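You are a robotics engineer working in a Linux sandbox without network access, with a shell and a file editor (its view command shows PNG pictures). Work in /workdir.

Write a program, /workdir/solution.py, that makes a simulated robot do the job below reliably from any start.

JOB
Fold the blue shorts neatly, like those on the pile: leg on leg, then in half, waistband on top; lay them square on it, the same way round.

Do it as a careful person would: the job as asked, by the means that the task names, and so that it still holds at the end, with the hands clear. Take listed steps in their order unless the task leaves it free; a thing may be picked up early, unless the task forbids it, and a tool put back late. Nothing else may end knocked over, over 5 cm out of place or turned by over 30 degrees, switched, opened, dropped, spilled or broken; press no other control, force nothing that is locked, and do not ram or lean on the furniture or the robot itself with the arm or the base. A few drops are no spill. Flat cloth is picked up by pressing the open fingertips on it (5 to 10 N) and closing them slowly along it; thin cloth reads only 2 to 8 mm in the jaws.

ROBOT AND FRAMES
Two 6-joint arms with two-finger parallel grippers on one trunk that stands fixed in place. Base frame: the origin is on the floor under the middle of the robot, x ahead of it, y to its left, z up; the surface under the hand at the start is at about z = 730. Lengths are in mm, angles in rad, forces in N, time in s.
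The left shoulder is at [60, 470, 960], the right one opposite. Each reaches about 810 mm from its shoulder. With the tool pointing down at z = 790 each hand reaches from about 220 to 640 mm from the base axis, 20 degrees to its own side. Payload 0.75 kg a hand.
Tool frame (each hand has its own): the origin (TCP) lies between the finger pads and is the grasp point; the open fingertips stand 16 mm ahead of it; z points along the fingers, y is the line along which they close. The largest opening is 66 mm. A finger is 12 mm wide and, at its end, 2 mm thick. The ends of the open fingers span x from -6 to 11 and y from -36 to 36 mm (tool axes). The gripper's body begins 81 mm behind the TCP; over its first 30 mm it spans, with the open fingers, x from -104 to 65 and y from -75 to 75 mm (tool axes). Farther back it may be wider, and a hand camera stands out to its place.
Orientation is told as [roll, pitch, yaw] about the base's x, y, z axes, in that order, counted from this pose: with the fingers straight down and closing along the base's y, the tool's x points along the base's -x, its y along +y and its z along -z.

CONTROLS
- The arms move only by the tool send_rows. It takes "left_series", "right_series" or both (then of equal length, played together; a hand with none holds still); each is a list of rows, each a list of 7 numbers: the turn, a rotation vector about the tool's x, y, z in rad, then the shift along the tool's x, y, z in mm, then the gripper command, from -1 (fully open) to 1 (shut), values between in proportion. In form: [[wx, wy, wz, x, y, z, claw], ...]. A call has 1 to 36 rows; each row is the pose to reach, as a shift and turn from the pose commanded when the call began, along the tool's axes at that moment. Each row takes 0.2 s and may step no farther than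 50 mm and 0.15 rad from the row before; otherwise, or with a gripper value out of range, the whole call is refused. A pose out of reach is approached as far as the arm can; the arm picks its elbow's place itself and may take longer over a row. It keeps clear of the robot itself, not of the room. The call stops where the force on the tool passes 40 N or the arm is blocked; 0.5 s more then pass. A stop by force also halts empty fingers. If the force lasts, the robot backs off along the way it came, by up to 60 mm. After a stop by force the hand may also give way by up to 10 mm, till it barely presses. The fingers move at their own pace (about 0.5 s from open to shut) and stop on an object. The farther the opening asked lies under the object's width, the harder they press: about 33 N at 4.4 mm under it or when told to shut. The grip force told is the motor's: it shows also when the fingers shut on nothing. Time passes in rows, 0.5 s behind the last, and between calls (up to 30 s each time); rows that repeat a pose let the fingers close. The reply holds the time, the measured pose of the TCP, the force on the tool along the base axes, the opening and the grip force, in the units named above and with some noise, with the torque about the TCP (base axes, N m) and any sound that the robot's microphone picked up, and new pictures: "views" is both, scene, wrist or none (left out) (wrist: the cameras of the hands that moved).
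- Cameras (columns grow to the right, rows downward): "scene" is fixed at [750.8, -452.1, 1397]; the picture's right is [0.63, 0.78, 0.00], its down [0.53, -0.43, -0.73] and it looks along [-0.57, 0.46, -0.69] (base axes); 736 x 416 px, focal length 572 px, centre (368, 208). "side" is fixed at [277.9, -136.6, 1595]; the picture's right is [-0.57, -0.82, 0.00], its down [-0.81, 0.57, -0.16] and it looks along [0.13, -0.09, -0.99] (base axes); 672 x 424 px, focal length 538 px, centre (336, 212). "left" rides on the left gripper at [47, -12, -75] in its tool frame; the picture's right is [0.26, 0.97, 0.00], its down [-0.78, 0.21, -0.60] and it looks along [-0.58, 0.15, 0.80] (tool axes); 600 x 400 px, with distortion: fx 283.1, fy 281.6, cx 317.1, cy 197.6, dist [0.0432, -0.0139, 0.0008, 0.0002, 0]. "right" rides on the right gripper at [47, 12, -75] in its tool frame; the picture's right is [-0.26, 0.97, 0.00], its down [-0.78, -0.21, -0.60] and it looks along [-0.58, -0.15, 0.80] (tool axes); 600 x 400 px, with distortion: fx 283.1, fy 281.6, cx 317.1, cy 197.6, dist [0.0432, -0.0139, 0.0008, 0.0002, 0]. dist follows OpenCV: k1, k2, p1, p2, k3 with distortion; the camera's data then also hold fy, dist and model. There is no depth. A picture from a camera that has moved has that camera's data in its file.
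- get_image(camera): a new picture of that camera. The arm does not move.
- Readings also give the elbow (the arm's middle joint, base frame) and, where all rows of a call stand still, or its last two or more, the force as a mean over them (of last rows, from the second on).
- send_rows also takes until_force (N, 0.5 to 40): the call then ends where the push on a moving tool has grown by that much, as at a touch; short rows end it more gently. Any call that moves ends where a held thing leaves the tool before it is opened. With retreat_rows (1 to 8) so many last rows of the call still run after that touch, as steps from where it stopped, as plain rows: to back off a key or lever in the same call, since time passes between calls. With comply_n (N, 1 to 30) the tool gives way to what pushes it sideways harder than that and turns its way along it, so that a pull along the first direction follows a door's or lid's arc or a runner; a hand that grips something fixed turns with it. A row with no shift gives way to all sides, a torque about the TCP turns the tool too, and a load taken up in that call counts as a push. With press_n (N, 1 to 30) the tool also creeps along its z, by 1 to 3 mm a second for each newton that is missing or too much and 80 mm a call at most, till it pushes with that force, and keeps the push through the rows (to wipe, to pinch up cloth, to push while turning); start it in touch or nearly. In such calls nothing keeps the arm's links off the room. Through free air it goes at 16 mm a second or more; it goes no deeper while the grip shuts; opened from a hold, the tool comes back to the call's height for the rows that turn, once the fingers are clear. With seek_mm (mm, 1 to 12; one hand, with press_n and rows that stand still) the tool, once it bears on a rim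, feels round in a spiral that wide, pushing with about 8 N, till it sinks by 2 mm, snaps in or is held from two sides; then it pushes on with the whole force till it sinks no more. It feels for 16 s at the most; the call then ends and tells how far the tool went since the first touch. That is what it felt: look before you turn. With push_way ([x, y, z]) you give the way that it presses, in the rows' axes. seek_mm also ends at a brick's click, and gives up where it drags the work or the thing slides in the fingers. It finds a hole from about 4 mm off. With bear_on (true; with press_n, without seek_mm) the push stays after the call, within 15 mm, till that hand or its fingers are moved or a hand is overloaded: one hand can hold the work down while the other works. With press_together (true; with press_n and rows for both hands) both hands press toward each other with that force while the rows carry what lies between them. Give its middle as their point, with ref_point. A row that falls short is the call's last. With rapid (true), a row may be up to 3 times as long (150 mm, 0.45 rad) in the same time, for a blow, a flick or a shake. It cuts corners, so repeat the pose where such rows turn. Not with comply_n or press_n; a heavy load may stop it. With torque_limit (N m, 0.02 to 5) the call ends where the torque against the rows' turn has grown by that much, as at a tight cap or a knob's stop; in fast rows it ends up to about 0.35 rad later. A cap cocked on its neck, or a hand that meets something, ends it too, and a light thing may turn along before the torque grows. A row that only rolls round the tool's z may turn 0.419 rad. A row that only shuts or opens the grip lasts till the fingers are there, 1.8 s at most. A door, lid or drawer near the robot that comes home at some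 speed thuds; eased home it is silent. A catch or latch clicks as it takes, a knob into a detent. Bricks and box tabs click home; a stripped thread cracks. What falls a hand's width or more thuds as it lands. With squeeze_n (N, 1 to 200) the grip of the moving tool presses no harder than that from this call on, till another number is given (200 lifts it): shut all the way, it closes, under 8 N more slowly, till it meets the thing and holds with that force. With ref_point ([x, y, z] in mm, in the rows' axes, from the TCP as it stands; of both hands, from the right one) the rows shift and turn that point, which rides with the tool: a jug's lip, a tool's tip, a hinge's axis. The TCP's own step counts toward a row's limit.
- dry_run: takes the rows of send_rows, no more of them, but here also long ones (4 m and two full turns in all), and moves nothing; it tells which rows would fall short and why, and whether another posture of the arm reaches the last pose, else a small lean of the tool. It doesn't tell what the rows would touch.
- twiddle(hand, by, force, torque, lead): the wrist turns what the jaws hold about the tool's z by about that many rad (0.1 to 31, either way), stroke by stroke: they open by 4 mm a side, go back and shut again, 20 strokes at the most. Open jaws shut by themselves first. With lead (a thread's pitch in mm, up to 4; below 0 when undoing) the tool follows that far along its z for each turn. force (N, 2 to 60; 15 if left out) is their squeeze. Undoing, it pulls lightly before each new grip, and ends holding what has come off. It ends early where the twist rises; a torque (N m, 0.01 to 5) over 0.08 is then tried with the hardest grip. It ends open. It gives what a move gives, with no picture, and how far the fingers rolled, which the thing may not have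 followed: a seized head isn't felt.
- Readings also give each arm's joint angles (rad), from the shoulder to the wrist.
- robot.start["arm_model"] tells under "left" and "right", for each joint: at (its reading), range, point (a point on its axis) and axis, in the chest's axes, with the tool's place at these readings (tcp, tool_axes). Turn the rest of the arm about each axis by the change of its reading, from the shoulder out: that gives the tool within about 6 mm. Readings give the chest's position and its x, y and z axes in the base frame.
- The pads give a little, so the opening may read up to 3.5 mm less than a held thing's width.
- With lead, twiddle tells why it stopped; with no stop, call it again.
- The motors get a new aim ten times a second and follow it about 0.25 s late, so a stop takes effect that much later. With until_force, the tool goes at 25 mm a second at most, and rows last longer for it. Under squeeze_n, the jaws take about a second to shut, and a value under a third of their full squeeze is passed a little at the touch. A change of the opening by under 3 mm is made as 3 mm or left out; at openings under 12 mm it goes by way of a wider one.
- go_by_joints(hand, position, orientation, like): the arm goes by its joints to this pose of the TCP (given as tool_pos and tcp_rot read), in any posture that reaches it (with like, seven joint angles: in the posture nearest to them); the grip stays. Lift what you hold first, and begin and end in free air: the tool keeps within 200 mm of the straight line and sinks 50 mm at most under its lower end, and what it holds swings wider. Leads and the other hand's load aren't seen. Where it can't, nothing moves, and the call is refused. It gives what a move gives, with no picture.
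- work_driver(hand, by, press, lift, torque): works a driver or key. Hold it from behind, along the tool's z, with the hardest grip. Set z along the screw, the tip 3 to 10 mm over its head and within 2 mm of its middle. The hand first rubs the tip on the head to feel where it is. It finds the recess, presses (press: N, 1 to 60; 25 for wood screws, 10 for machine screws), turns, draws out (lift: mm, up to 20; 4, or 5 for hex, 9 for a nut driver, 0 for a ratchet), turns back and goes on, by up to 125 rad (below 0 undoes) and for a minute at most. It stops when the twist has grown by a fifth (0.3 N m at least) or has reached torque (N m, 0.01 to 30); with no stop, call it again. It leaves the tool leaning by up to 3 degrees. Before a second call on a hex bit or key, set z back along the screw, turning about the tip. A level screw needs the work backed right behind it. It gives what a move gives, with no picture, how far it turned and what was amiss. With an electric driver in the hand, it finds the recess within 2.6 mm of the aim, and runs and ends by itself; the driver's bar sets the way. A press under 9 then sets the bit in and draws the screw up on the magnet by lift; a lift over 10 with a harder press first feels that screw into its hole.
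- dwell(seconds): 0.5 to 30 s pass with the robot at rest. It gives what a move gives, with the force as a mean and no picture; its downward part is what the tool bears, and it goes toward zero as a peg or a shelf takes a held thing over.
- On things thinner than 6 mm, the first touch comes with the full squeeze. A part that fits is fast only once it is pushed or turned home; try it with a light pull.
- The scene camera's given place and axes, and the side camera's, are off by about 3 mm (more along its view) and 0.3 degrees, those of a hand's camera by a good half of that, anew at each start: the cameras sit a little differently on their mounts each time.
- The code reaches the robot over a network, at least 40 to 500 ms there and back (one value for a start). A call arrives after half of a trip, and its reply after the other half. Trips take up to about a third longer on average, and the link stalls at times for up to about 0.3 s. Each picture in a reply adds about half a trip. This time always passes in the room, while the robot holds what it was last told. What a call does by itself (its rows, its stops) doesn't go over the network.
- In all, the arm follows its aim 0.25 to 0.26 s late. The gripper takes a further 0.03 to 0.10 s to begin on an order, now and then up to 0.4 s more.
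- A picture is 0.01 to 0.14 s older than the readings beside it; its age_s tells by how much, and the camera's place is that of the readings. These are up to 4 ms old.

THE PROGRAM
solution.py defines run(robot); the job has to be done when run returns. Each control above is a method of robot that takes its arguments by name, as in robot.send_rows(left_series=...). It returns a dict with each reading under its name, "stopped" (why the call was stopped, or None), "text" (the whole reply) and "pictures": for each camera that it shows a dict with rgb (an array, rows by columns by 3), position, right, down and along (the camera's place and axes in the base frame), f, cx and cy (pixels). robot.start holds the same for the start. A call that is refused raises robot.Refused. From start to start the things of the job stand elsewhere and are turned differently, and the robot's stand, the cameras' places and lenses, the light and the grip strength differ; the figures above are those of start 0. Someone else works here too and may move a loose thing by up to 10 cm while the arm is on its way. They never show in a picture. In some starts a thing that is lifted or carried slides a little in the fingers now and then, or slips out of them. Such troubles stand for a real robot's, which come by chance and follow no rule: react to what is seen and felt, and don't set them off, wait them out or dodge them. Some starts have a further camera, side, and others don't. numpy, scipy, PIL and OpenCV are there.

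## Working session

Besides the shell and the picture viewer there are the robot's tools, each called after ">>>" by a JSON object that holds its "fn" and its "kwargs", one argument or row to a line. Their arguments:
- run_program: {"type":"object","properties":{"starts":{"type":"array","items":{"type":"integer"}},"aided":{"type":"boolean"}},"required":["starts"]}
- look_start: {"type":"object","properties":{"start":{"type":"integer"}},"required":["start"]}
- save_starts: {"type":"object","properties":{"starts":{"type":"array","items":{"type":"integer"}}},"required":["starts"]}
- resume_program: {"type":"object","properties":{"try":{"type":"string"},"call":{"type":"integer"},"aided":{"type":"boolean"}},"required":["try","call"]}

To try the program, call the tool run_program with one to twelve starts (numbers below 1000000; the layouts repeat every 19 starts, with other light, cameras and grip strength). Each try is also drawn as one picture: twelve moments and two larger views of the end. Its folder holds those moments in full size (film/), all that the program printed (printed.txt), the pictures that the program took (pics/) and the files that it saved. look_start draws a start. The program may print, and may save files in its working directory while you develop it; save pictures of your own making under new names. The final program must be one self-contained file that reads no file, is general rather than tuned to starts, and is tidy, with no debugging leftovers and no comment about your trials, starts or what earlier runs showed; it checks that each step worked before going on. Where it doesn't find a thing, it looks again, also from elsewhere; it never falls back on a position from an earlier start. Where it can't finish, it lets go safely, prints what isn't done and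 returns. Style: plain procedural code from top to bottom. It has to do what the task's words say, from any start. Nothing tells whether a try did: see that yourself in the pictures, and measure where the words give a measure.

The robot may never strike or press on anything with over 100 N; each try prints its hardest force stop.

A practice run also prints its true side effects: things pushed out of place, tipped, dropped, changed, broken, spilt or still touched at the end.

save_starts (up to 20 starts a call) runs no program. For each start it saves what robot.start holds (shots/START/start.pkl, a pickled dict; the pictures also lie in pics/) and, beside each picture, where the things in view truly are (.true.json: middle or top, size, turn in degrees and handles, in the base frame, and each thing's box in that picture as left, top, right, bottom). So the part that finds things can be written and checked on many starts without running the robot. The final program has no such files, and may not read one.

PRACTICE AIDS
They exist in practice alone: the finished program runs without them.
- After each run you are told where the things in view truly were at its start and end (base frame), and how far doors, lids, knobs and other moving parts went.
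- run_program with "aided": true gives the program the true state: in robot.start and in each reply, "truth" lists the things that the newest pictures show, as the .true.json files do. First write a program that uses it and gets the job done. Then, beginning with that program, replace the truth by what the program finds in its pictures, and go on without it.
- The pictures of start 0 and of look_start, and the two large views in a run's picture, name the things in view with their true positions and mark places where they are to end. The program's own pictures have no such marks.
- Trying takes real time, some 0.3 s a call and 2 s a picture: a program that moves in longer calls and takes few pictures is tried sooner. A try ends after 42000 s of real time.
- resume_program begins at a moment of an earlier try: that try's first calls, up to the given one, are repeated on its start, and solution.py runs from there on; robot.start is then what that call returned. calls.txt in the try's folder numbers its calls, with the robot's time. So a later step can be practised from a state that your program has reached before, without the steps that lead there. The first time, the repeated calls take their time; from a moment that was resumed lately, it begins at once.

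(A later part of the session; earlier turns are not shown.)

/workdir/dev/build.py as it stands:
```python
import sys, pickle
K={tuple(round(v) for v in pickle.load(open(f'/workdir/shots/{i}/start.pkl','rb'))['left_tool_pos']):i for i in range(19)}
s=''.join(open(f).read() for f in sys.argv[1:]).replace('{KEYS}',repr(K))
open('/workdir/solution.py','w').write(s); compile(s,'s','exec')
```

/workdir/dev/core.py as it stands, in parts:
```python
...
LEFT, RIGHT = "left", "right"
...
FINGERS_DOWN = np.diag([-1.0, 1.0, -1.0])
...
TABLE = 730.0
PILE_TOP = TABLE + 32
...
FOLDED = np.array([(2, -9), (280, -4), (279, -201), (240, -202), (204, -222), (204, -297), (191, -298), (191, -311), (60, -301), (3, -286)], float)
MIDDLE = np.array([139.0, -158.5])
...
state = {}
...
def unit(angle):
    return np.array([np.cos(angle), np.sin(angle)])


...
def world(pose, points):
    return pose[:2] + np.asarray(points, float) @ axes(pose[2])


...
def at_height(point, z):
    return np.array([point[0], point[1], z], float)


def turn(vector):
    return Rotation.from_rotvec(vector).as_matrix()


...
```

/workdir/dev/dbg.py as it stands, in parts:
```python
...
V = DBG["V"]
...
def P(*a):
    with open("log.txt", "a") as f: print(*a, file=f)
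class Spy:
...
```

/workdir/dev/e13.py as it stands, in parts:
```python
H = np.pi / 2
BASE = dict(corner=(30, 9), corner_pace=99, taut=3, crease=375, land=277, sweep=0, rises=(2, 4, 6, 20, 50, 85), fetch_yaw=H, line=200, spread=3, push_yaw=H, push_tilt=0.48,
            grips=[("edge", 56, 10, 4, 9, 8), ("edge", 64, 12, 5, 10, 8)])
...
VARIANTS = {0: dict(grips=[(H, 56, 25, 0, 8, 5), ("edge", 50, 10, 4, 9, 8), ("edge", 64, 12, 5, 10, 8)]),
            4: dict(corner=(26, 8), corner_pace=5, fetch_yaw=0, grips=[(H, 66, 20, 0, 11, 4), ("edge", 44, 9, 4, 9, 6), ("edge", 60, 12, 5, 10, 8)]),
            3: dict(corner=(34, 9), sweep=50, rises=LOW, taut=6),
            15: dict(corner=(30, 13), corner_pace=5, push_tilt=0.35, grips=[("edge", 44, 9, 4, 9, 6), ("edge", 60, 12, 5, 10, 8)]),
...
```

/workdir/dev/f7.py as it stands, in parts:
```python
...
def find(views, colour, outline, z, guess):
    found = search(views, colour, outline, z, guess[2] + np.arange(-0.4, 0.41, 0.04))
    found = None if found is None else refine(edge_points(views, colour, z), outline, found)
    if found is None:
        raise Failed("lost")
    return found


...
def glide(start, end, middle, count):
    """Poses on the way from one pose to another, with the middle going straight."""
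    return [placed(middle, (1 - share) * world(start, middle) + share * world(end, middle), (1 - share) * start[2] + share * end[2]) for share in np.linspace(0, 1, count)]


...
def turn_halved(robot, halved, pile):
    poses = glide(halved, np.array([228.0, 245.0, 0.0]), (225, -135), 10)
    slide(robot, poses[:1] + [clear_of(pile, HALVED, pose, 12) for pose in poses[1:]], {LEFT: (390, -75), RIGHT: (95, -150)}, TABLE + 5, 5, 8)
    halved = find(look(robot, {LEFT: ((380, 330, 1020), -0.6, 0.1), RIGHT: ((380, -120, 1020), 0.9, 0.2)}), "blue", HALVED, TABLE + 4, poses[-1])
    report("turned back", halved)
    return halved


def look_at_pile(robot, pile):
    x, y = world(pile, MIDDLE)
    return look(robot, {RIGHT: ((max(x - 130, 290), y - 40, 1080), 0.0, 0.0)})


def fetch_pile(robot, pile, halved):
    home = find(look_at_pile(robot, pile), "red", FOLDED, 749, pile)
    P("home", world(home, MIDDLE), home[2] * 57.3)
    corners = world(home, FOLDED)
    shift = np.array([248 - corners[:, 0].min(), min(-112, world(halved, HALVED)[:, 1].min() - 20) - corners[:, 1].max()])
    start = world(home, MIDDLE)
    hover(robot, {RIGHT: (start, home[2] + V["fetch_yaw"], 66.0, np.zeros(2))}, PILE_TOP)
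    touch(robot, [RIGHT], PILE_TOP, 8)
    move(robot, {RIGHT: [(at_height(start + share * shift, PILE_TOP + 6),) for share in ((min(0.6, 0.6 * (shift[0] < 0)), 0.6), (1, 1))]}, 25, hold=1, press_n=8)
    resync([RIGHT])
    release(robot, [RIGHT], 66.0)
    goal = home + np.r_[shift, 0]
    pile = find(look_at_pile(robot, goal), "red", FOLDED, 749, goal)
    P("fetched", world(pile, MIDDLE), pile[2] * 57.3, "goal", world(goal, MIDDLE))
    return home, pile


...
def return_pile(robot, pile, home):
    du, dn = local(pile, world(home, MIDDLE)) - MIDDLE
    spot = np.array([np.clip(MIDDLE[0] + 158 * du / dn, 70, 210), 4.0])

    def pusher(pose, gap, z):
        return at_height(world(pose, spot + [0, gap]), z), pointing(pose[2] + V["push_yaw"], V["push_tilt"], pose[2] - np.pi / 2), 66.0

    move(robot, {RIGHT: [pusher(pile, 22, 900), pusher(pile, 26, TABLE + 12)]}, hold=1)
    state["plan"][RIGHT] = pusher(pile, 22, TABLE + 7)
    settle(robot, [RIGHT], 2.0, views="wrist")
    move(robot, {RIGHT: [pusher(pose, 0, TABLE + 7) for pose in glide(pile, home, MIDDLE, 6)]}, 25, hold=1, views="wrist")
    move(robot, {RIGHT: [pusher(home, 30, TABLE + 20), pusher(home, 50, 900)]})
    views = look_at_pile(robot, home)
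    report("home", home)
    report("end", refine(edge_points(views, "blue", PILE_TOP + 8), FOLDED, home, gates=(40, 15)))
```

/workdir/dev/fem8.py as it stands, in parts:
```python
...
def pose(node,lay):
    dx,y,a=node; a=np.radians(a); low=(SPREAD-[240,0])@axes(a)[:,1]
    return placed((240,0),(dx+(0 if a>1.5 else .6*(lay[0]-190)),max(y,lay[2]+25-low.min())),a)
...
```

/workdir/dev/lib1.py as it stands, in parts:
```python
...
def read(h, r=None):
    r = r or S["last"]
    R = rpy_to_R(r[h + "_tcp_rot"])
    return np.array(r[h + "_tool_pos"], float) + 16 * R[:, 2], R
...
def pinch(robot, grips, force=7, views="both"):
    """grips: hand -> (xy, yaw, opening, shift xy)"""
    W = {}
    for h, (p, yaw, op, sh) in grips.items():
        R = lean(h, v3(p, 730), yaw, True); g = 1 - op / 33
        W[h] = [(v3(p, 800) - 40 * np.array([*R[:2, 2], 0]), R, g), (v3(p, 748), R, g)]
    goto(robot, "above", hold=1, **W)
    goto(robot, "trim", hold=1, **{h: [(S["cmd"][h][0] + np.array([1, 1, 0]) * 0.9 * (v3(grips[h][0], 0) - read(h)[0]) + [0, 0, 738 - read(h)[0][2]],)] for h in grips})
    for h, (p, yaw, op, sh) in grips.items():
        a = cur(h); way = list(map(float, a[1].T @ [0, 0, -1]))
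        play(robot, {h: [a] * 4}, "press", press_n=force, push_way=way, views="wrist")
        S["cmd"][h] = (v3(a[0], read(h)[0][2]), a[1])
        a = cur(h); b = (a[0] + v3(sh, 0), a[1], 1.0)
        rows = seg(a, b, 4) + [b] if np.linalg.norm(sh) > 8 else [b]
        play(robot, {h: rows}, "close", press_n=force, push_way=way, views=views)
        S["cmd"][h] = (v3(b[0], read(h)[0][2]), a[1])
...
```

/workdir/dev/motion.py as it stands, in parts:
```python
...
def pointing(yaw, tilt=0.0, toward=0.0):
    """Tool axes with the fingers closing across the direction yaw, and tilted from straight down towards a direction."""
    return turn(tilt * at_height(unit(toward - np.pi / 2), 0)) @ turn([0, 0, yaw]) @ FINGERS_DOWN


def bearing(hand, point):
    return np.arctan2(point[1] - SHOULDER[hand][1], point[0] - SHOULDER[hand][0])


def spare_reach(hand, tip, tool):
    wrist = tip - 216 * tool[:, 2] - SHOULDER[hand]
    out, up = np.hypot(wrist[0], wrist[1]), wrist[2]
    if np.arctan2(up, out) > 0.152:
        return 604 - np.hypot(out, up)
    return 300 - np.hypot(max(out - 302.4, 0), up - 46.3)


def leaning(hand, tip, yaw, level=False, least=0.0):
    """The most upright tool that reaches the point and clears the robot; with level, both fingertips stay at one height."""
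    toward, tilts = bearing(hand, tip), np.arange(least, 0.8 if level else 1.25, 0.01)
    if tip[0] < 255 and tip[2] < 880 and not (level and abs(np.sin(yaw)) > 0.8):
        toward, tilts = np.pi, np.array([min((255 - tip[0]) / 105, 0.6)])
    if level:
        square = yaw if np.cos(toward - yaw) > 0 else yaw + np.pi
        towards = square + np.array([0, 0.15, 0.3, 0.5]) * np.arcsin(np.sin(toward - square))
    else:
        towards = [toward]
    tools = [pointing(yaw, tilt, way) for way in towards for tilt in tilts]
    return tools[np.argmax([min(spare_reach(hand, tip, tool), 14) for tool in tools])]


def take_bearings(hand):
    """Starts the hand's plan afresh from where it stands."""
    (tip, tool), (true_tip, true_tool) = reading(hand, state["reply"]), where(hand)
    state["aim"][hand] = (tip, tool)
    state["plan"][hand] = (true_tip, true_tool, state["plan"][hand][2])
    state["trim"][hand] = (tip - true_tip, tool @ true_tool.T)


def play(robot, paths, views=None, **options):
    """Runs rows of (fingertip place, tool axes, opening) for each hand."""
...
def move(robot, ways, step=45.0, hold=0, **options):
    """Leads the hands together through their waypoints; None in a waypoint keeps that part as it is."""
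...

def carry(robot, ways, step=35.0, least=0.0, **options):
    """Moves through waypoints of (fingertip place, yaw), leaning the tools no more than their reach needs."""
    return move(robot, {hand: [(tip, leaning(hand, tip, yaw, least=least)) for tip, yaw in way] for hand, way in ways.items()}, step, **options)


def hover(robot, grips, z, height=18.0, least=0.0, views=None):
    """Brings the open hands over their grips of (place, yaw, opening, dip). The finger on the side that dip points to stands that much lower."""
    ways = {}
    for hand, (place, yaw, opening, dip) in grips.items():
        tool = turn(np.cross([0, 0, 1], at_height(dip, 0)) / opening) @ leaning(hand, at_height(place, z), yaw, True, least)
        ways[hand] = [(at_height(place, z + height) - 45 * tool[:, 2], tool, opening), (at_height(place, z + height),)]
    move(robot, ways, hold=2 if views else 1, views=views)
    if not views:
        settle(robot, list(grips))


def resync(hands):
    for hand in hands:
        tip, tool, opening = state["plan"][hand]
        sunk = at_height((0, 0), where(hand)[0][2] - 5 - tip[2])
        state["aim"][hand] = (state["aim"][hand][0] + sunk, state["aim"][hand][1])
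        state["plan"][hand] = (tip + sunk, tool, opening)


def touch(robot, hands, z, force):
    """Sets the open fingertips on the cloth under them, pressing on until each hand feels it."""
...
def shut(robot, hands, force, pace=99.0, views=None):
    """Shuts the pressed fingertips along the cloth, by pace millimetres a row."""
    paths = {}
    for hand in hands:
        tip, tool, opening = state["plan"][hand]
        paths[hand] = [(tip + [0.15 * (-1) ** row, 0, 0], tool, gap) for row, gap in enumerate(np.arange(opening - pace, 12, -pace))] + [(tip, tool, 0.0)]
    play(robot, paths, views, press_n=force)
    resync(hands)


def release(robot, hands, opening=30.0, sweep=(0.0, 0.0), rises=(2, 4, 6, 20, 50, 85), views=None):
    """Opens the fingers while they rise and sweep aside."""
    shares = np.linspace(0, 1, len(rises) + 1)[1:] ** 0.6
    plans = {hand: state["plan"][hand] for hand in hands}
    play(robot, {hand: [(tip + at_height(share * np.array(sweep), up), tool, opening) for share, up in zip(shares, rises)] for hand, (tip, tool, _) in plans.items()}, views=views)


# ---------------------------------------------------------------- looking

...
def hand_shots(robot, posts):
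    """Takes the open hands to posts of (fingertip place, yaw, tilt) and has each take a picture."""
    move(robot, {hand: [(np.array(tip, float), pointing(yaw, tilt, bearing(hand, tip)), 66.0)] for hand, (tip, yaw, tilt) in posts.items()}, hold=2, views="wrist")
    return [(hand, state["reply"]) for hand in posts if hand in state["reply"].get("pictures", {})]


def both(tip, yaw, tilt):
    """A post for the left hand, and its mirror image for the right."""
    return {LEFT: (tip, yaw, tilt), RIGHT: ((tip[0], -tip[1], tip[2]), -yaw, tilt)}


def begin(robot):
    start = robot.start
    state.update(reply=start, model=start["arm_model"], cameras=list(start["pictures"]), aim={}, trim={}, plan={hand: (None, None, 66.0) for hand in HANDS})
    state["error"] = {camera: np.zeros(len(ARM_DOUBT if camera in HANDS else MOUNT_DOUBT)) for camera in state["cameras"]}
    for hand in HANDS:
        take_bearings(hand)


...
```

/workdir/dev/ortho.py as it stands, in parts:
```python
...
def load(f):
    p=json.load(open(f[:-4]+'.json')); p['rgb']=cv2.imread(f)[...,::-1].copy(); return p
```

```bash
cd /workdir; python - <<'E'
s=open('dev/motion.py').read()
s=s.replace("0.8 if level else 1.25, 0.01","0.8 if level else 1.45, 0.01")
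s=s.replace('''def take_bearings(''','''def within_reach(hand, tip, tool):
    """The tool, leant away from the shoulder as far as the reach needs."""
    tools = [turn(tilt * at_height(unit(bearing(hand, tip) - np.pi / 2), 0)) @ tool for tilt in np.arange(0, 0.6, 0.01)]
    return tools[np.argmax([min(spare_reach(hand, tip, tool), 10) for tool in tools])]


def take_bearings(''')
a=s.index('    shares = np.linspace(0, 1, len(rises)'); b=s.index('# ---------------------------------------------------------------- looking')
s=s[:a]+'''    paths = {}
    for hand in hands:
        tip, tool, _ = state["plan"][hand]
        tips = [tip + at_height(np.array(sweep) * min((row + 1) / (len(rises) - 3), 1), up) for row, up in enumerate(rises)]
        paths[hand] = [(tip, within_reach(hand, tip, tool), opening) for tip in tips]
    play(robot, paths, views=views)


'''+s[b:]
open('dev/motion.py','w').write(s)
s=open('dev/f7.py').read()
a=s.index('    corners = world(home, FOLDED)'); b=s.index('    pile = find(look_at_pile(robot, goal)')
s=s[:a]+'''    goal = np.array([250.0, -128.0, np.radians(5)])
    spot = MIDDLE + [np.clip((goal[2] - home[2]) * V["fetch_gain"], -50, 60), V["fetch_lead"]]
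    hover(robot, {RIGHT: (world(home, spot), home[2] + V["fetch_yaw"], 66.0, np.zeros(2))}, PILE_TOP)
    touch(robot, [RIGHT], PILE_TOP, 8)
    poses = glide(home, goal, MIDDLE, 5)[1:]
    poses[0][0] -= max(poses[0][0] - home[0], 0)
    move(robot, {RIGHT: [(at_height(world(pose, spot), PILE_TOP + 6), pointing(pose[2] + V["fetch_yaw"])) for pose in poses]}, 25, hold=1, press_n=8)
    resync([RIGHT])
    release(robot, [RIGHT], 66.0)
'''+s[b:]
s=s.replace('''        return at_height(world(pose, spot + [0, gap]), z), pointing(pose[2] + V["push_yaw"], V["push_tilt"], pose[2] - np.pi / 2), 66.0''','''        tip = at_height(world(pose, spot + [0, gap]), z)
        tools = [pointing(pose[2] + V["push_yaw"], tilt, pose[2] - np.pi / 2) for tilt in np.arange(V["push_tilt"], 0, -0.02)]
        return tip, tools[np.argmax([min(spare_reach(RIGHT, tip, tool), 10) for tool in tools])], 66.0''')
s=s.replace('''    state["plan"][RIGHT] = pusher(pile, 22, TABLE + 7)''','''    state["plan"][RIGHT] = pusher(pile, 24, TABLE + 7)''')
s=s.replace("np.array([228.0, 245.0, 0.0])","np.array([228.0, 250.0, 0.0])")
open('dev/f7.py','w').write(s)
s=open('dev/e13.py').read()
s=s.replace("fetch_yaw=H,","fetch_yaw=H, fetch_gain=170, fetch_lead=40,").replace("4: dict(corner=(26, 8), corner_pace=5, fetch_yaw=0,","4: dict(corner=(26, 8), corner_pace=5, fetch_yaw=0, fetch_lead=0,").replace("3: dict(corner=(34, 9),","3: dict(fetch_lead=80, corner=(34, 9),")
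open('dev/e13.py','w').write(s)
E
python dev/build.py dev/core.py dev/motion.py dev/dbg.py dev/f7.py dev/e13.py; for k in 0 4 3 15 8 14; do python dev/mock.py $k | grep -v close; done
cat > dev/e14.py <<'E'


def run(robot):
    P("wall", time.time()); robot = Spy(robot); begin(robot)
    H = np.pi / 2
    hand_shots(robot, both((340, 300, 1000), 0.0, 0.0))
    for name, ways in (("pull", {RIGHT: [((250, -260, 865), H), ((180, -260, 985), H)], LEFT: [((335, 175, 810), -H), ((273, 175, 890), -H)]}),
                       ("pull2", {RIGHT: [((150, -270, 990), H)], LEFT: [((235, 175, 890), -H)]}),
                       ("pull3", {RIGHT: [((180, -180, 980), H)], LEFT: [((240, 260, 880), -H)]}),
                       ("mid", {RIGHT: [((430, -200, 1000), H)], LEFT: [((430, 100, 1000), -H)]}),
                       ("top", {RIGHT: [((545, -380, 1060), H)], LEFT: [((530, -125, 1060), -H)]}),
                       ("down", {RIGHT: [((380, -395, 900), H), ((270, -400, 785), H)], LEFT: [((360, -135, 900), -H), ((252, -145, 785), -H)]}),
                       ("down2", {RIGHT: [((245, -400, 785), H)], LEFT: [((232, -145, 785), -H)]}),
                       ("top0", {RIGHT: [((430, -380, 1000), 0), ((545, -380, 1060), 0)], LEFT: [((430, -125, 1000), 0), ((530, -125, 1060), 0)]}),
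                       ("down0", {RIGHT: [((380, -395, 900), 0), ((270, -400, 785), 0)], LEFT: [((360, -135, 900), 0), ((252, -145, 785), 0)]}),
                       ("down02", {RIGHT: [((245, -400, 785), 0)], LEFT: [((232, -145, 785), 0)]})):
        P(name)
        try: carry(robot, {h: [(np.array(t, float), y) for t, y in w] for h, w in ways.items()}, 45, hold=1)
        except Failed as why: P("FAILED", why)
    P("wall", time.time())
E
python dev/build.py dev/core.py dev/motion.py dev/dbg.py dev/f7.py dev/e14.py
```

```text
0 ok 128 50 []
4 ok 125 50 []
3 ok 128 50 []
15 ok 129 50 []
8 ok 123 49 []
14 ok 127 50 []
```

>>> {"fn": "run_program", "kwargs": {
  "starts": [0],
  "aided": true
}}

```text
start 0: the program ran to its end; ended at 27 s after 11 calls; force stops 0; side effects: none; picture: runs/018_start0/film.png
truly, at the start (base frame, mm): blue shorts middle [478.0, -110.0, 733.0], its own corners (two of the hem, then the upper outer ends) [[240.0, 207.0, 736.0], [240.0, -427.0, 736.0], [720.0, -308.0, 737.0], [719.0, 85.0, 740.0]], the middle of its top edge [720.0, -110.0, 732.0], 100% lying open; folded red shorts middle [492.0, -614.0, 754.0], turned -86.0 degrees; folded grey shorts middle [485.0, -614.0, 738.0], turned -89.0 degrees
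truly, at the end (base frame, mm): blue shorts middle [478.0, -110.0, 733.0], its own corners (two of the hem, then the upper outer ends) [[240.0, 207.0, 736.0], [240.0, -427.0, 736.0], [720.0, -308.0, 737.0], [719.0, 85.0, 740.0]], the middle of its top edge [720.0, -110.0, 732.0], 100% lying open; folded red shorts middle [492.0, -614.0, 754.0], turned -86.0 degrees; folded grey shorts middle [485.0, -614.0, 738.0], turned -89.0 degrees
```

>>> {"fn": "run_program", "kwargs": {
  "starts": [4],
  "aided": true
}}

```text
start 4: the program ran to its end; ended at 27 s after 11 calls; force stops 0; side effects: none; picture: runs/019_start4/film.png
truly, at the start (base frame, mm): blue shorts middle [428.0, 40.0, 733.0], its own corners (two of the hem, then the upper outer ends) [[190.0, 357.0, 736.0], [190.0, -277.0, 736.0], [670.0, -158.0, 737.0], [669.0, 235.0, 740.0]], the middle of its top edge [670.0, 40.0, 732.0], 100% lying open; folded red shorts middle [373.0, -480.0, 754.0], turned -88.0 degrees; folded grey shorts middle [366.0, -481.0, 738.0], turned -90.0 degrees
truly, at the end (base frame, mm): blue shorts middle [428.0, 40.0, 733.0], its own corners (two of the hem, then the upper outer ends) [[190.0, 357.0, 736.0], [190.0, -277.0, 736.0], [670.0, -158.0, 737.0], [669.0, 235.0, 740.0]], the middle of its top edge [670.0, 40.0, 732.0], 100% lying open; folded red shorts middle [373.0, -480.0, 754.0], turned -88.0 degrees; folded grey shorts middle [366.0, -481.0, 738.0], turned -90.0 degrees
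```

```bash
cd /workdir; for r in runs/018* runs/019*; do echo == $r; grep -v "      T " $r/log.txt | cut -c1-250; done
```

```text
== runs/018_start0
wall 1798562641.525637
[1] hand_shots t=2.3 real=12 | l [341 300 994] d=[ 1  0 -6] tilt=1 roll=0.2 Fz=1.2 w=65.9/0 | r [ 343 -300  996] d=[ 3  0 -4] tilt=1 roll=-0.5 Fz=0.4 w=65.9/0
pull
[2]  t=6.8 real=42 | r [ 179 -260  976] d=[-1  0 -9] tilt=1 roll=-0.2 Fz=-5.1 w=65.9/0 | l [273 174 885] d=[ 0 -1 -5] tilt=0 roll=-0.4 Fz=-2.5 w=65.9/0
pull2
[3]  t=8.1 real=52 | r [ 151 -268  987] d=[ 1  2 -3] tilt=1 roll=-0.8 Fz=1.3 w=65.9/0 | l [235 175 885] d=[ 0  0 -5] tilt=1 roll=-0.5 Fz=0.2 w=65.9/0
pull3
[4]  t=9.7 real=61 | r [ 179 -185  982] d=[-1 -5  2] tilt=1 roll=-0.7 Fz=-2.2 w=65.9/0 | l [240 260 882] d=[0 0 2] tilt=0 roll=-0.4 Fz=-0.9 w=65.9/0
mid
[5]  t=12.2 real=71 | r [ 430 -199  999] d=[ 0  1 -1] tilt=1 roll=-0.5 Fz=-3.6 w=65.9/0 | l [ 428  102 1005] d=[-2  2  5] tilt=1 roll=0.2 Fz=-5.3 w=65.9/0
top
[6]  t=15.3 real=93 | r [ 544 -380 1064] d=[-1  0  4] tilt=0 roll=-0.3 Fz=-5.8 w=65.9/0 | l [ 531 -122 1066] d=[1 3 6] tilt=67 roll=32.8 Fz=-1.4 w=65.9/0
down
[7]  t=17.9 real=112 | r [ 327 -398  841] d=[57  2 56] tilt=0 roll=0.4 Fz=-1.7 w=65.9/0 | l [ 326 -140  870] d=[74  5 85] tilt=19 roll=8.2 Fz=0.9 w=65.9/0
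      TEXT left hand out of reach, approached as far as the arm can: row 8 (row 8: joint 2 at its end (1 is at the shoulder); short by 22.0 mm and 0.07 rad)
FAILED a move ended early: out of reach
down2
[8]  t=18.9 real=121 | r [ 306 -398  827] d=[61  2 42] tilt=1 roll=1.3 Fz=-1.8 w=65.9/0 | l [ 317 -135  856] d=[85 10 71] tilt=16 roll=6.3 Fz=1.5 w=65.9/0
      TEXT left hand out of reach, approached as far as the arm can: row 1 (row 1: joint 2 at its end (1 is at the shoulder); short by 20.0 mm and 0.087 rad)
FAILED a move ended early: out of reach
top0
[9]  t=23.2 real=145 | r [ 540 -380 1064] d=[-5  0  4] tilt=0 roll=0.4 Fz=-5.7 w=65.9/0 | l [ 522 -127 1056] d=[-8 -2 -4] tilt=66 roll=-41.5 Fz=0.4 w=65.9/0
down0
[10]  t=25.9 real=159 | r [ 324 -397  845] d=[54  3 60] tilt=0 roll=0.2 Fz=-1.5 w=65.9/0 | l [ 318 -139  858] d=[66  6 73] tilt=17 roll=-15.7 Fz=1.0 w=65.9/0
      TEXT left hand out of reach, approached as far as the arm can: row 8 (row 8: joint 2 at its end (1 is at the shoulder); short by 16.0 mm and 0.052 rad)
FAILED a move ended early: out of reach
down02
[11]  t=27.0 real=163 | r [ 307 -398  831] d=[62  2 46] tilt=1 roll=0.2 Fz=-1.4 w=65.9/0 | l [ 314 -138  854] d=[82  7 69] tilt=16 roll=-14.9 Fz=1.5 w=65.9/0
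      TEXT left hand out of reach, approached as far as the arm can: row 1 (row 1: joint 2 at its end (1 is at the shoulder); short by 24.0 mm and 0.105 rad)
FAILED a move ended early: out of reach
wall 1798562804.937096
== runs/019_start4
wall 1798562877.7045486
[1] hand_shots t=2.1 real=11 | l [342 298 998] d=[ 2 -2 -2] tilt=0 roll=-0.2 Fz=0.4 w=66.1/0 | r [ 341 -298  998] d=[ 1  2 -2] tilt=0 roll=0.3 Fz=0.9 w=66.1/0
pull
[2]  t=6.7 real=36 | r [ 179 -262  980] d=[-1 -2 -5] tilt=1 roll=0.1 Fz=-5.1 w=66.1/0 | l [276 175 886] d=[ 3  0 -4] tilt=0 roll=0.1 Fz=-1.4 w=66.1/0
pull2
[3]  t=8.0 real=44 | r [ 151 -269  990] d=[1 1 0] tilt=1 roll=-0.5 Fz=0.9 w=66.1/0 | l [237 176 887] d=[ 2  1 -3] tilt=1 roll=-0.1 Fz=0.0 w=66.1/0
pull3
[4]  t=9.7 real=55 | r [ 178 -184  982] d=[-2 -4  2] tilt=1 roll=-0.5 Fz=-2.3 w=66.1/0 | l [240 259 880] d=[ 0 -1  0] tilt=0 roll=0.1 Fz=0.2 w=66.1/0
mid
[5]  t=12.2 real=63 | r [ 429 -201 1003] d=[-1 -1  3] tilt=1 roll=-0.4 Fz=-4.0 w=66.1/0 | l [ 429   99 1003] d=[-1 -1  3] tilt=0 roll=0.2 Fz=-5.7 w=66.1/0
top
[6]  t=15.2 real=75 | r [ 542 -380 1062] d=[-3  0  2] tilt=1 roll=0.0 Fz=-6.3 w=66.1/0 | l [ 531 -123 1060] d=[1 2 0] tilt=67 roll=32.8 Fz=-3.6 w=66.1/0
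down
[7]  t=18.0 real=93 | r [ 326 -395  841] d=[56  5 56] tilt=1 roll=0.6 Fz=-1.3 w=66.1/0 | l [ 322 -135  843] d=[70 10 58] tilt=16 roll=7.2 Fz=-1.1 w=66.1/0
      TEXT left hand out of reach, approached as far as the arm can: row 8 (row 8: joint 2 at its end (1 is at the shoulder); short by 19.0 mm and 0.07 rad)
FAILED a move ended early: out of reach
down2
[8]  t=19.0 real=101 | r [ 306 -396  827] d=[61  4 42] tilt=2 roll=1.6 Fz=-1.8 w=66.1/0 | l [ 320 -134  854] d=[88 11 69] tilt=16 roll=7.1 Fz=-0.3 w=66.1/0
      TEXT left hand out of reach, approached as far as the arm can: row 1 (row 1: joint 2 at its end (1 is at the shoulder); short by 22.0 mm and 0.087 rad)
FAILED a move ended early: out of reach
top0
[9]  t=23.4 real=128 | r [ 540 -380 1064] d=[-5  0  4] tilt=0 roll=0.3 Fz=-6.4 w=66.1/0 | l [ 525 -125 1056] d=[-5  0 -4] tilt=66 roll=-41.6 Fz=-1.9 w=66.1/0
down0
[10]  t=25.9 real=145 | r [ 323 -398  843] d=[53  2 58] tilt=0 roll=0.1 Fz=-1.3 w=66.1/0 | l [ 308 -136  846] d=[56  9 61] tilt=15 roll=-13.9 Fz=0.0 w=66.1/0
      TEXT left hand out of reach, approached as far as the arm can: row 8 (row 8: joint 2 at its end (1 is at the shoulder); short by 9.0 mm and 0.035 rad)
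FAILED a move ended early: out of reach
down02
[11]  t=27.0 real=153 | r [ 298 -398  824] d=[53  2 39] tilt=1 roll=-0.1 Fz=-1.9 w=66.1/0 | l [ 307 -135  846] d=[75 10 61] tilt=15 roll=-13.7 Fz=1.0 w=66.1/0
      TEXT left hand out of reach, approached as far as the arm can: row 1 (row 1: joint 2 at its end (1 is at the shoulder); short by 28.0 mm and 0.122 rad)
FAILED a move ended early: out of reach
wall 1798563030.8230484
```

```bash
cd /workdir; python - <<'E'
import pickle, numpy as np
np.set_printoptions(suppress=True,precision=3,linewidth=200)
s=pickle.load(open('shots/0/start.pkl','rb'))
for h in ('left','right'):
    m=s['arm_model'][h]
    for k,v in m.items(): print(h,k,np.array(v).tolist())
E
cat runs/011*/solution.py | tail -30 | cut -c1-220; cat runs/011*/log.txt runs/011*/printed.txt | cut -c1-200 | head -60
```

```text
left at [0.9725, 0.62099, 0.0, 0.83322, -0.00035, 1.70152, 0.96988]
left range [[-3.05433, 3.05433], [-1.81514, 1.22173], [0.0, 0.0], [0.03491, 3.10669], [-3.05433, 3.05433], [-1.8326, 2.19911], [-3.05433, 3.05433]]
left point [[60.0, 470.0, -48.0], [60.0, 470.0, 0.0], [60.0, 470.0, 0.0], [185.6, 285.8, 209.3], [297.5, 121.6, 232.6], [353.4, 39.5, 244.2], [352.6, 40.8, 139.5]]
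left axis [[0.0, 0.0, -1.0], [0.8263, 0.5632, 0.0], [0.0, 0.0, 0.0], [0.8263, 0.5632, 0.0], [-0.5594, 0.8207, -0.1163], [0.8263, 0.5633, 0.0003], [0.0077, -0.0119, 0.9999]]
left slides [False, False, False, False, False, False, False]
left tcp [351.9, 41.9, 44.5]
left tool_axes [[-1.0, 0.0017, 0.0069], [0.0018, 0.9999, 0.0119], [-0.0069, 0.0119, -0.9999]]
right at [0.27454, 0.30526, 0.0, 1.41197, 0.00175, 1.43693, 0.27437]
right range [[-3.05433, 3.05433], [-1.81514, 1.22173], [0.0, 0.0], [0.03491, 3.10669], [-3.05433, 3.05433], [-1.8326, 2.19911], [-3.05433, 3.05433]]
right point [[60.0, -470.0, -48.1], [60.0, -470.0, 0.0], [60.0, -470.0, 0.0], [201.5, -430.2, 268.2], [391.9, -376.5, 239.0], [487.1, -349.7, 224.4], [485.8, -349.9, 119.7]]
right axis [[0.0, 0.0, 1.0], [-0.2711, 0.9625, 0.0], [0.0, 0.0, 0.0], [-0.2711, 0.9625, 0.0], [0.9522, 0.2682, -0.146], [-0.2709, 0.9626, 0.0017], [-0.0127, -0.0018, -0.9999]]
right slides [False, False, False, False, False, False, False]
right tcp [484.7, -350.0, 24.7]
right tool_axes [[-0.9999, 0.0008, 0.0119], [0.0008, 1.0, -0.0018], [-0.0119, -0.0018, -0.9999]]
def probe(robot, poses):
    series = {}
    for hand, (tip, tool) in poses.items():
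        tip0, tool0 = reading(hand, state["reply"]) if 0 else state["aim"][hand]
        step = tool0.T @ (tip - TIP * tool[:, 2] - tip0 + TIP * tool0[:, 2])
        series[hand + "_series"] = [np.r_[turn_vector(tool0.T @ tool), step, 0.0].tolist()]
    r = robot.dry_run(**series)
    return r["text"].replace("\n", " | ")


def run(robot):
    begin(robot)
    move(robot, {LEFT: [(np.array([450, 220, 900.0]), pointing(-np.pi / 2, 0.5, -np.pi / 2))], RIGHT: [(np.array([450, -220, 900.0]), pointing(0, 0.5, np.pi / 2))]}, hold=2)
    for ry in (-1, 1):
        for tl, tr in ((0, 0), (0.3, 0.3), (0.5, 0.3), (0.5, 0.5), (0.7, 0.3), (0.7, 0.5), (0.7, 0.0)):
            out = []
            for gap in (200, 170, 150, 130, 100):
                t = probe(robot, {LEFT: (np.array([475, 50, 736.0]), pointing(-np.pi / 2, tl, -np.pi / 2)), RIGHT: (np.array([475, 50 - gap, 736.0]), pointing(ry * np.pi / 2, tr, np.pi / 2))})
                out.append((gap, t[:150] if "short" in t else "ok"))
            P("pinch ry", ry, tl, tr, [o for o in out if o[1] == "ok"][-1:], [o for o in out if o[1] != "ok"][:1])
    P(t)
    for ry in (-1, 1):
        for way in (0, 0.4, 0.75):
            for mid in ((480, 0, 1190), (420, 20, 1190), (300, -100, 960), (330, -120, 960), (520, 20, 750), (560, -20, 750)):
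                res = []
                for tl, tr in ((0.5, 0.5), (0.7, 0.5), (0.7, 0.7), (0.9, 0.7), (0.9, 0.9), (1.1, 1.1)):
                    half = at_height(78 * unit(way + np.pi / 2), 0); L, R = mid + half, mid - half
                    t = probe(robot, {LEFT: (L, pointing(way - np.pi / 2, tl, bearing(LEFT, L))), RIGHT: (R, pointing(way + ry * np.pi / 2, tr, bearing(RIGHT, R)))})
                    res.append("ok" if "short" not in t else "ARM" if "other arm" in t else "BODY" if "body" in t else "far")
                P("drape ry", ry, "way", way, mid, res)
[1] play t=3.5 real=18 | l [449 219 902] d=[-1 -1  2] tilt=29 roll=0.3 Fz=-1.6 w=66.1/0 | r [ 450 -218  896] d=[ 0  2 -4] tilt=29 roll=27.6 Fz=-0.1 w=66.1/0
pinch ry -1 0 0 [(130, 'ok')] [(100, 'right hand would fall short: row 1 (row 1: the arm would meet the other arm; short by 15.0 mm and 0.105 rad; another posture of the arm reaches the la')]
pinch ry -1 0.3 0.3 [(100, 'ok')] []
pinch ry -1 0.5 0.3 [(100, 'ok')] []
pinch ry -1 0.5 0.5 [(100, 'ok')] []
pinch ry -1 0.7 0.3 [(100, 'ok')] []
pinch ry -1 0.7 0.5 [(100, 'ok')] []
pinch ry -1 0.7 0.0 [(100, 'ok')] []
pinch ry 1 0 0 [(130, 'ok')] [(100, 'left hand would fall short: row 1 (row 1: the arm would meet the other arm; short by 12.0 mm and 0.017 rad; another posture of the arm reaches the las')]
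pinch ry 1 0.3 0.3 [(100, 'ok')] []
pinch ry 1 0.5 0.3 [(100, 'ok')] []
pinch ry 1 0.5 0.5 [(100, 'ok')] []
pinch ry 1 0.7 0.3 [(100, 'ok')] []
pinch ry 1 0.7 0.5 [(100, 'ok')] []
pinch ry 1 0.7 0.0 [(100, 'ok')] []
every row is in reach
drape ry -1 way 0 (480, 0, 1190) ['far', 'far', 'ok', 'ok', 'ok', 'ok']
drape ry -1 way 0 (420, 20, 1190) ['far', 'far', 'ok', 'ok', 'ok', 'ok']
drape ry -1 way 0 (300, -100, 960) ['ok', 'ok', 'ok', 'ok', 'far', 'far']
drape ry -1 way 0 (330, -120, 960) ['ok', 'ok', 'ok', 'ok', 'far', 'far']
drape ry -1 way 0 (520, 20, 750) ['ok', 'ok', 'ok', 'far', 'far', 'far']
drape ry -1 way 0 (560, -20, 750) ['ok', 'ok', 'ok', 'far', 'far', 'far']
drape ry -1 way 0.4 (480, 0, 1190) ['far', 'far', 'ok', 'ok', 'ok', 'ok']
drape ry -1 way 0.4 (420, 20, 1190) ['far', 'far', 'ok', 'ok', 'ok', 'ok']
drape ry -1 way 0.4 (300, -100, 960) ['ok', 'ok', 'ok', 'ok', 'far', 'ok']
drape ry -1 way 0.4 (330, -120, 960) ['ok', 'ok', 'ok', 'ok', 'ok', 'far']
drape ry -1 way 0.4 (520, 20, 750) ['ok', 'ok', 'ok', 'far', 'far', 'far']
drape ry -1 way 0.4 (560, -20, 750) ['ok', 'ok', 'ok', 'far', 'far', 'far']
drape ry -1 way 0.75 (480, 0, 1190) ['far', 'far', 'far', 'far', 'ok', 'ok']
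drape ry -1 way 0.75 (420, 20, 1190) ['far', 'far', 'ok', 'ok', 'ok', 'ok']
drape ry -1 way 0.75 (300, -100, 960) ['ok', 'ok', 'ok', 'ok', 'far', 'ok']
drape ry -1 way 0.75 (330, -120, 960) ['ok', 'ok', 'ok', 'ok', 'far', 'ok']
drape ry -1 way 0.75 (520, 20, 750) ['ok', 'far', 'far', 'far', 'far', 'far']
drape ry -1 way 0.75 (560, -20, 750) ['ok', 'ok', 'ok', 'far', 'far', 'far']
drape ry 1 way 0 (480, 0, 1190) ['far', 'far', 'ok', 'ok', 'ok', 'ok']
drape ry 1 way 0 (420, 20, 1190) ['far', 'far', 'ok', 'ok', 'ok', 'ok']
drape ry 1 way 0 (300, -100, 960) ['ok', 'ok', 'ok', 'ok', 'ok', 'far']
drape ry 1 way 0 (330, -120, 960) ['ok', 'ok', 'ok', 'ok', 'ok', 'far']
drape ry 1 way 0 (520, 20, 750) ['ok', 'ok', 'ok', 'far', 'far', 'far']
drape ry 1 way 0 (560, -20, 750) ['ok', 'ok', 'ok', 'far', 'far', 'far']
drape ry 1 way 0.4 (480, 0, 1190) ['far', 'far', 'far', 'far', 'ok', 'ok']
drape ry 1 way 0.4 (420, 20, 1190) ['far', 'far', 'ok', 'ok', 'ok', 'ok']
drape ry 1 way 0.4 (300, -100, 960) ['ok', 'ok', 'ok', 'ok', 'ok', 'far']
drape ry 1 way 0.4 (330, -120, 960) ['ok', 'ok', 'ok', 'ok', 'ok', 'far']
drape ry 1 way 0.4 (520, 20, 750) ['ok', 'ok', 'ok', 'far', 'far', 'far']
drape ry 1 way 0.4 (560, -20, 750) ['ok', 'ok', 'ok', 'far', 'far', 'far']
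drape ry 1 way 0.75 (480, 0, 1190) ['far', 'far', 'far', 'far', 'ok', 'ok']
drape ry 1 way 0.75 (420, 20, 1190) ['far', 'far', 'ok', 'ok', 'ok', 'ok']
drape ry 1 way 0.75 (300, -100, 960) ['ok', 'ok', 'ok', 'ok', 'ok', 'ok']
drape ry 1 way 0.75 (330, -120, 960) ['ok', 'ok', 'ok', 'ok', 'ok', 'ok']
drape ry 1 way 0.75 (520, 20, 750) ['ok', 'far', 'far', 'far', 'far', 'far']
drape ry 1 way 0.75 (560, -20, 750) ['ok', 'ok', 'ok', 'far', 'far', 'far']
```

```bash
cd /workdir; python - <<'E'
s=open('dev/motion.py').read()
a=s.index('def leaning('); b=s.index('def within_reach(')
s=s[:a]+'''def leaning(hand, tip, yaw, level=False):
    """The most upright tool that reaches the point and clears the robot; with level, both fingertips stay at one height."""
    toward, tilts = bearing(hand, tip), np.arange(0, 0.8 if level else 1.45, 0.01)
    if tip[0] < 255 and tip[2] < 880 and not (level and abs(np.sin(yaw)) > 0.8) and spare_reach(hand, tip, FINGERS_DOWN) > 40:
        toward, tilts = np.pi, np.array([min((255 - tip[0]) / 105, 0.6)])
    if level:
        square = yaw if np.cos(toward - yaw) > 0 else yaw + np.pi
        towards = square + np.array([0, 0.15, 0.3, 0.5]) * np.arcsin(np.sin(toward - square))
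    else:
        towards = [toward]
    for way in towards:
        for tilt in tilts:
            tool = pointing(yaw, tilt, way)
            if spare_reach(hand, tip, tool) >= 14:
                return tool
    return max((pointing(yaw, tilt, towards[-1]) for tilt in tilts), key=lambda tool: spare_reach(hand, tip, tool))


'''+s[b:]
s=s.replace('''def carry(robot, ways, step=35.0, least=0.0, **options):''','''def carry(robot, ways, step=35.0, **options):''').replace("leaning(hand, tip, yaw, least=least)","leaning(hand, tip, yaw)").replace("height=18.0, least=0.0, views=None","height=18.0, views=None").replace("yaw, True, least)","yaw, True)")
open('dev/motion.py','w').write(s)
s=open('dev/e14.py').read()
a=s.index('(("pull",'); b=s.index('("mid"')
s=s[:a]+'('+s[b:]
open('dev/e14.py','w').write(s)
E
python dev/build.py dev/core.py dev/motion.py dev/dbg.py dev/f7.py dev/e14.py
```

```text
(no output)
```

>>> {"fn": "run_program", "kwargs": {
  "starts": [0],
  "aided": true
}}

```text
start 0: the program ran to its end; ended at 22 s after 8 calls; force stops 0; side effects: none; picture: runs/020_start0/film.png
truly, at the start (base frame, mm): blue shorts middle [478.0, -110.0, 733.0], its own corners (two of the hem, then the upper outer ends) [[240.0, 207.0, 736.0], [240.0, -427.0, 736.0], [720.0, -308.0, 737.0], [719.0, 85.0, 740.0]], the middle of its top edge [720.0, -110.0, 732.0], 100% lying open; folded red shorts middle [492.0, -614.0, 754.0], turned -86.0 degrees; folded grey shorts middle [485.0, -614.0, 738.0], turned -89.0 degrees
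truly, at the end (base frame, mm): blue shorts middle [478.0, -110.0, 733.0], its own corners (two of the hem, then the upper outer ends) [[240.0, 207.0, 736.0], [240.0, -427.0, 736.0], [720.0, -308.0, 737.0], [719.0, 85.0, 740.0]], the middle of its top edge [720.0, -110.0, 732.0], 100% lying open; folded red shorts middle [492.0, -614.0, 754.0], turned -86.0 degrees; folded grey shorts middle [485.0, -614.0, 738.0], turned -89.0 degrees
```

```bash
cd /workdir; for r in runs/020*; do echo == $r; grep -v "      T " $r/log.txt | cut -c1-250; done
```

```text
== runs/020_start0
wall 1798563189.198816
[1] hand_shots t=2.3 real=15 | l [341 300 994] d=[ 1  0 -6] tilt=1 roll=0.2 Fz=1.2 w=65.9/0 | r [ 343 -300  996] d=[ 3  0 -4] tilt=1 roll=-0.5 Fz=0.4 w=65.9/0
mid
[2]  t=6.0 real=34 | r [ 429 -202 1003] d=[-1 -2  3] tilt=1 roll=-0.6 Fz=-4.3 w=65.9/0 | l [ 430  103 1006] d=[0 3 6] tilt=1 roll=0.2 Fz=-2.5 w=65.9/0
top
[3]  t=8.9 real=53 | r [ 543 -381 1066] d=[-2 -1  6] tilt=0 roll=-0.3 Fz=-6.7 w=65.9/0 | l [ 531 -122 1063] d=[1 3 3] tilt=67 roll=32.8 Fz=-0.9 w=65.9/0
down
[4]  t=12.0 real=70 | r [ 278 -400  791] d=[8 0 6] tilt=1 roll=-1.2 Fz=3.1 w=65.9/0 | l [ 257 -148  792] d=[ 5 -3  7] tilt=16 roll=5.2 Fz=0.5 w=65.9/0
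down2
[5]  t=13.2 real=75 | r [ 253 -400  789] d=[8 0 4] tilt=4 roll=4.4 Fz=-1.0 w=65.9/0 | l [ 239 -148  790] d=[ 7 -3  5] tilt=15 roll=4.6 Fz=0.9 w=65.9/0
top0
[6]  t=17.5 real=100 | r [ 545 -383 1062] d=[ 0 -3  2] tilt=0 roll=0.2 Fz=-5.6 w=65.9/0 | l [ 530 -123 1064] d=[0 2 4] tilt=67 roll=-41.7 Fz=-2.5 w=65.9/0
down0
[7]  t=20.5 real=121 | r [ 276 -397  787] d=[6 3 2] tilt=1 roll=0.3 Fz=3.4 w=65.9/0 | l [ 257 -149  792] d=[ 5 -4  7] tilt=16 roll=-15.1 Fz=0.3 w=65.9/0
down02
[8]  t=21.8 real=129 | r [ 250 -398  785] d=[5 2 0] tilt=4 roll=0.3 Fz=-0.9 w=65.9/0 | l [ 237 -147  787] d=[ 5 -2  2] tilt=14 roll=-13.4 Fz=1.0 w=65.9/0
wall 1798563317.9659972
```

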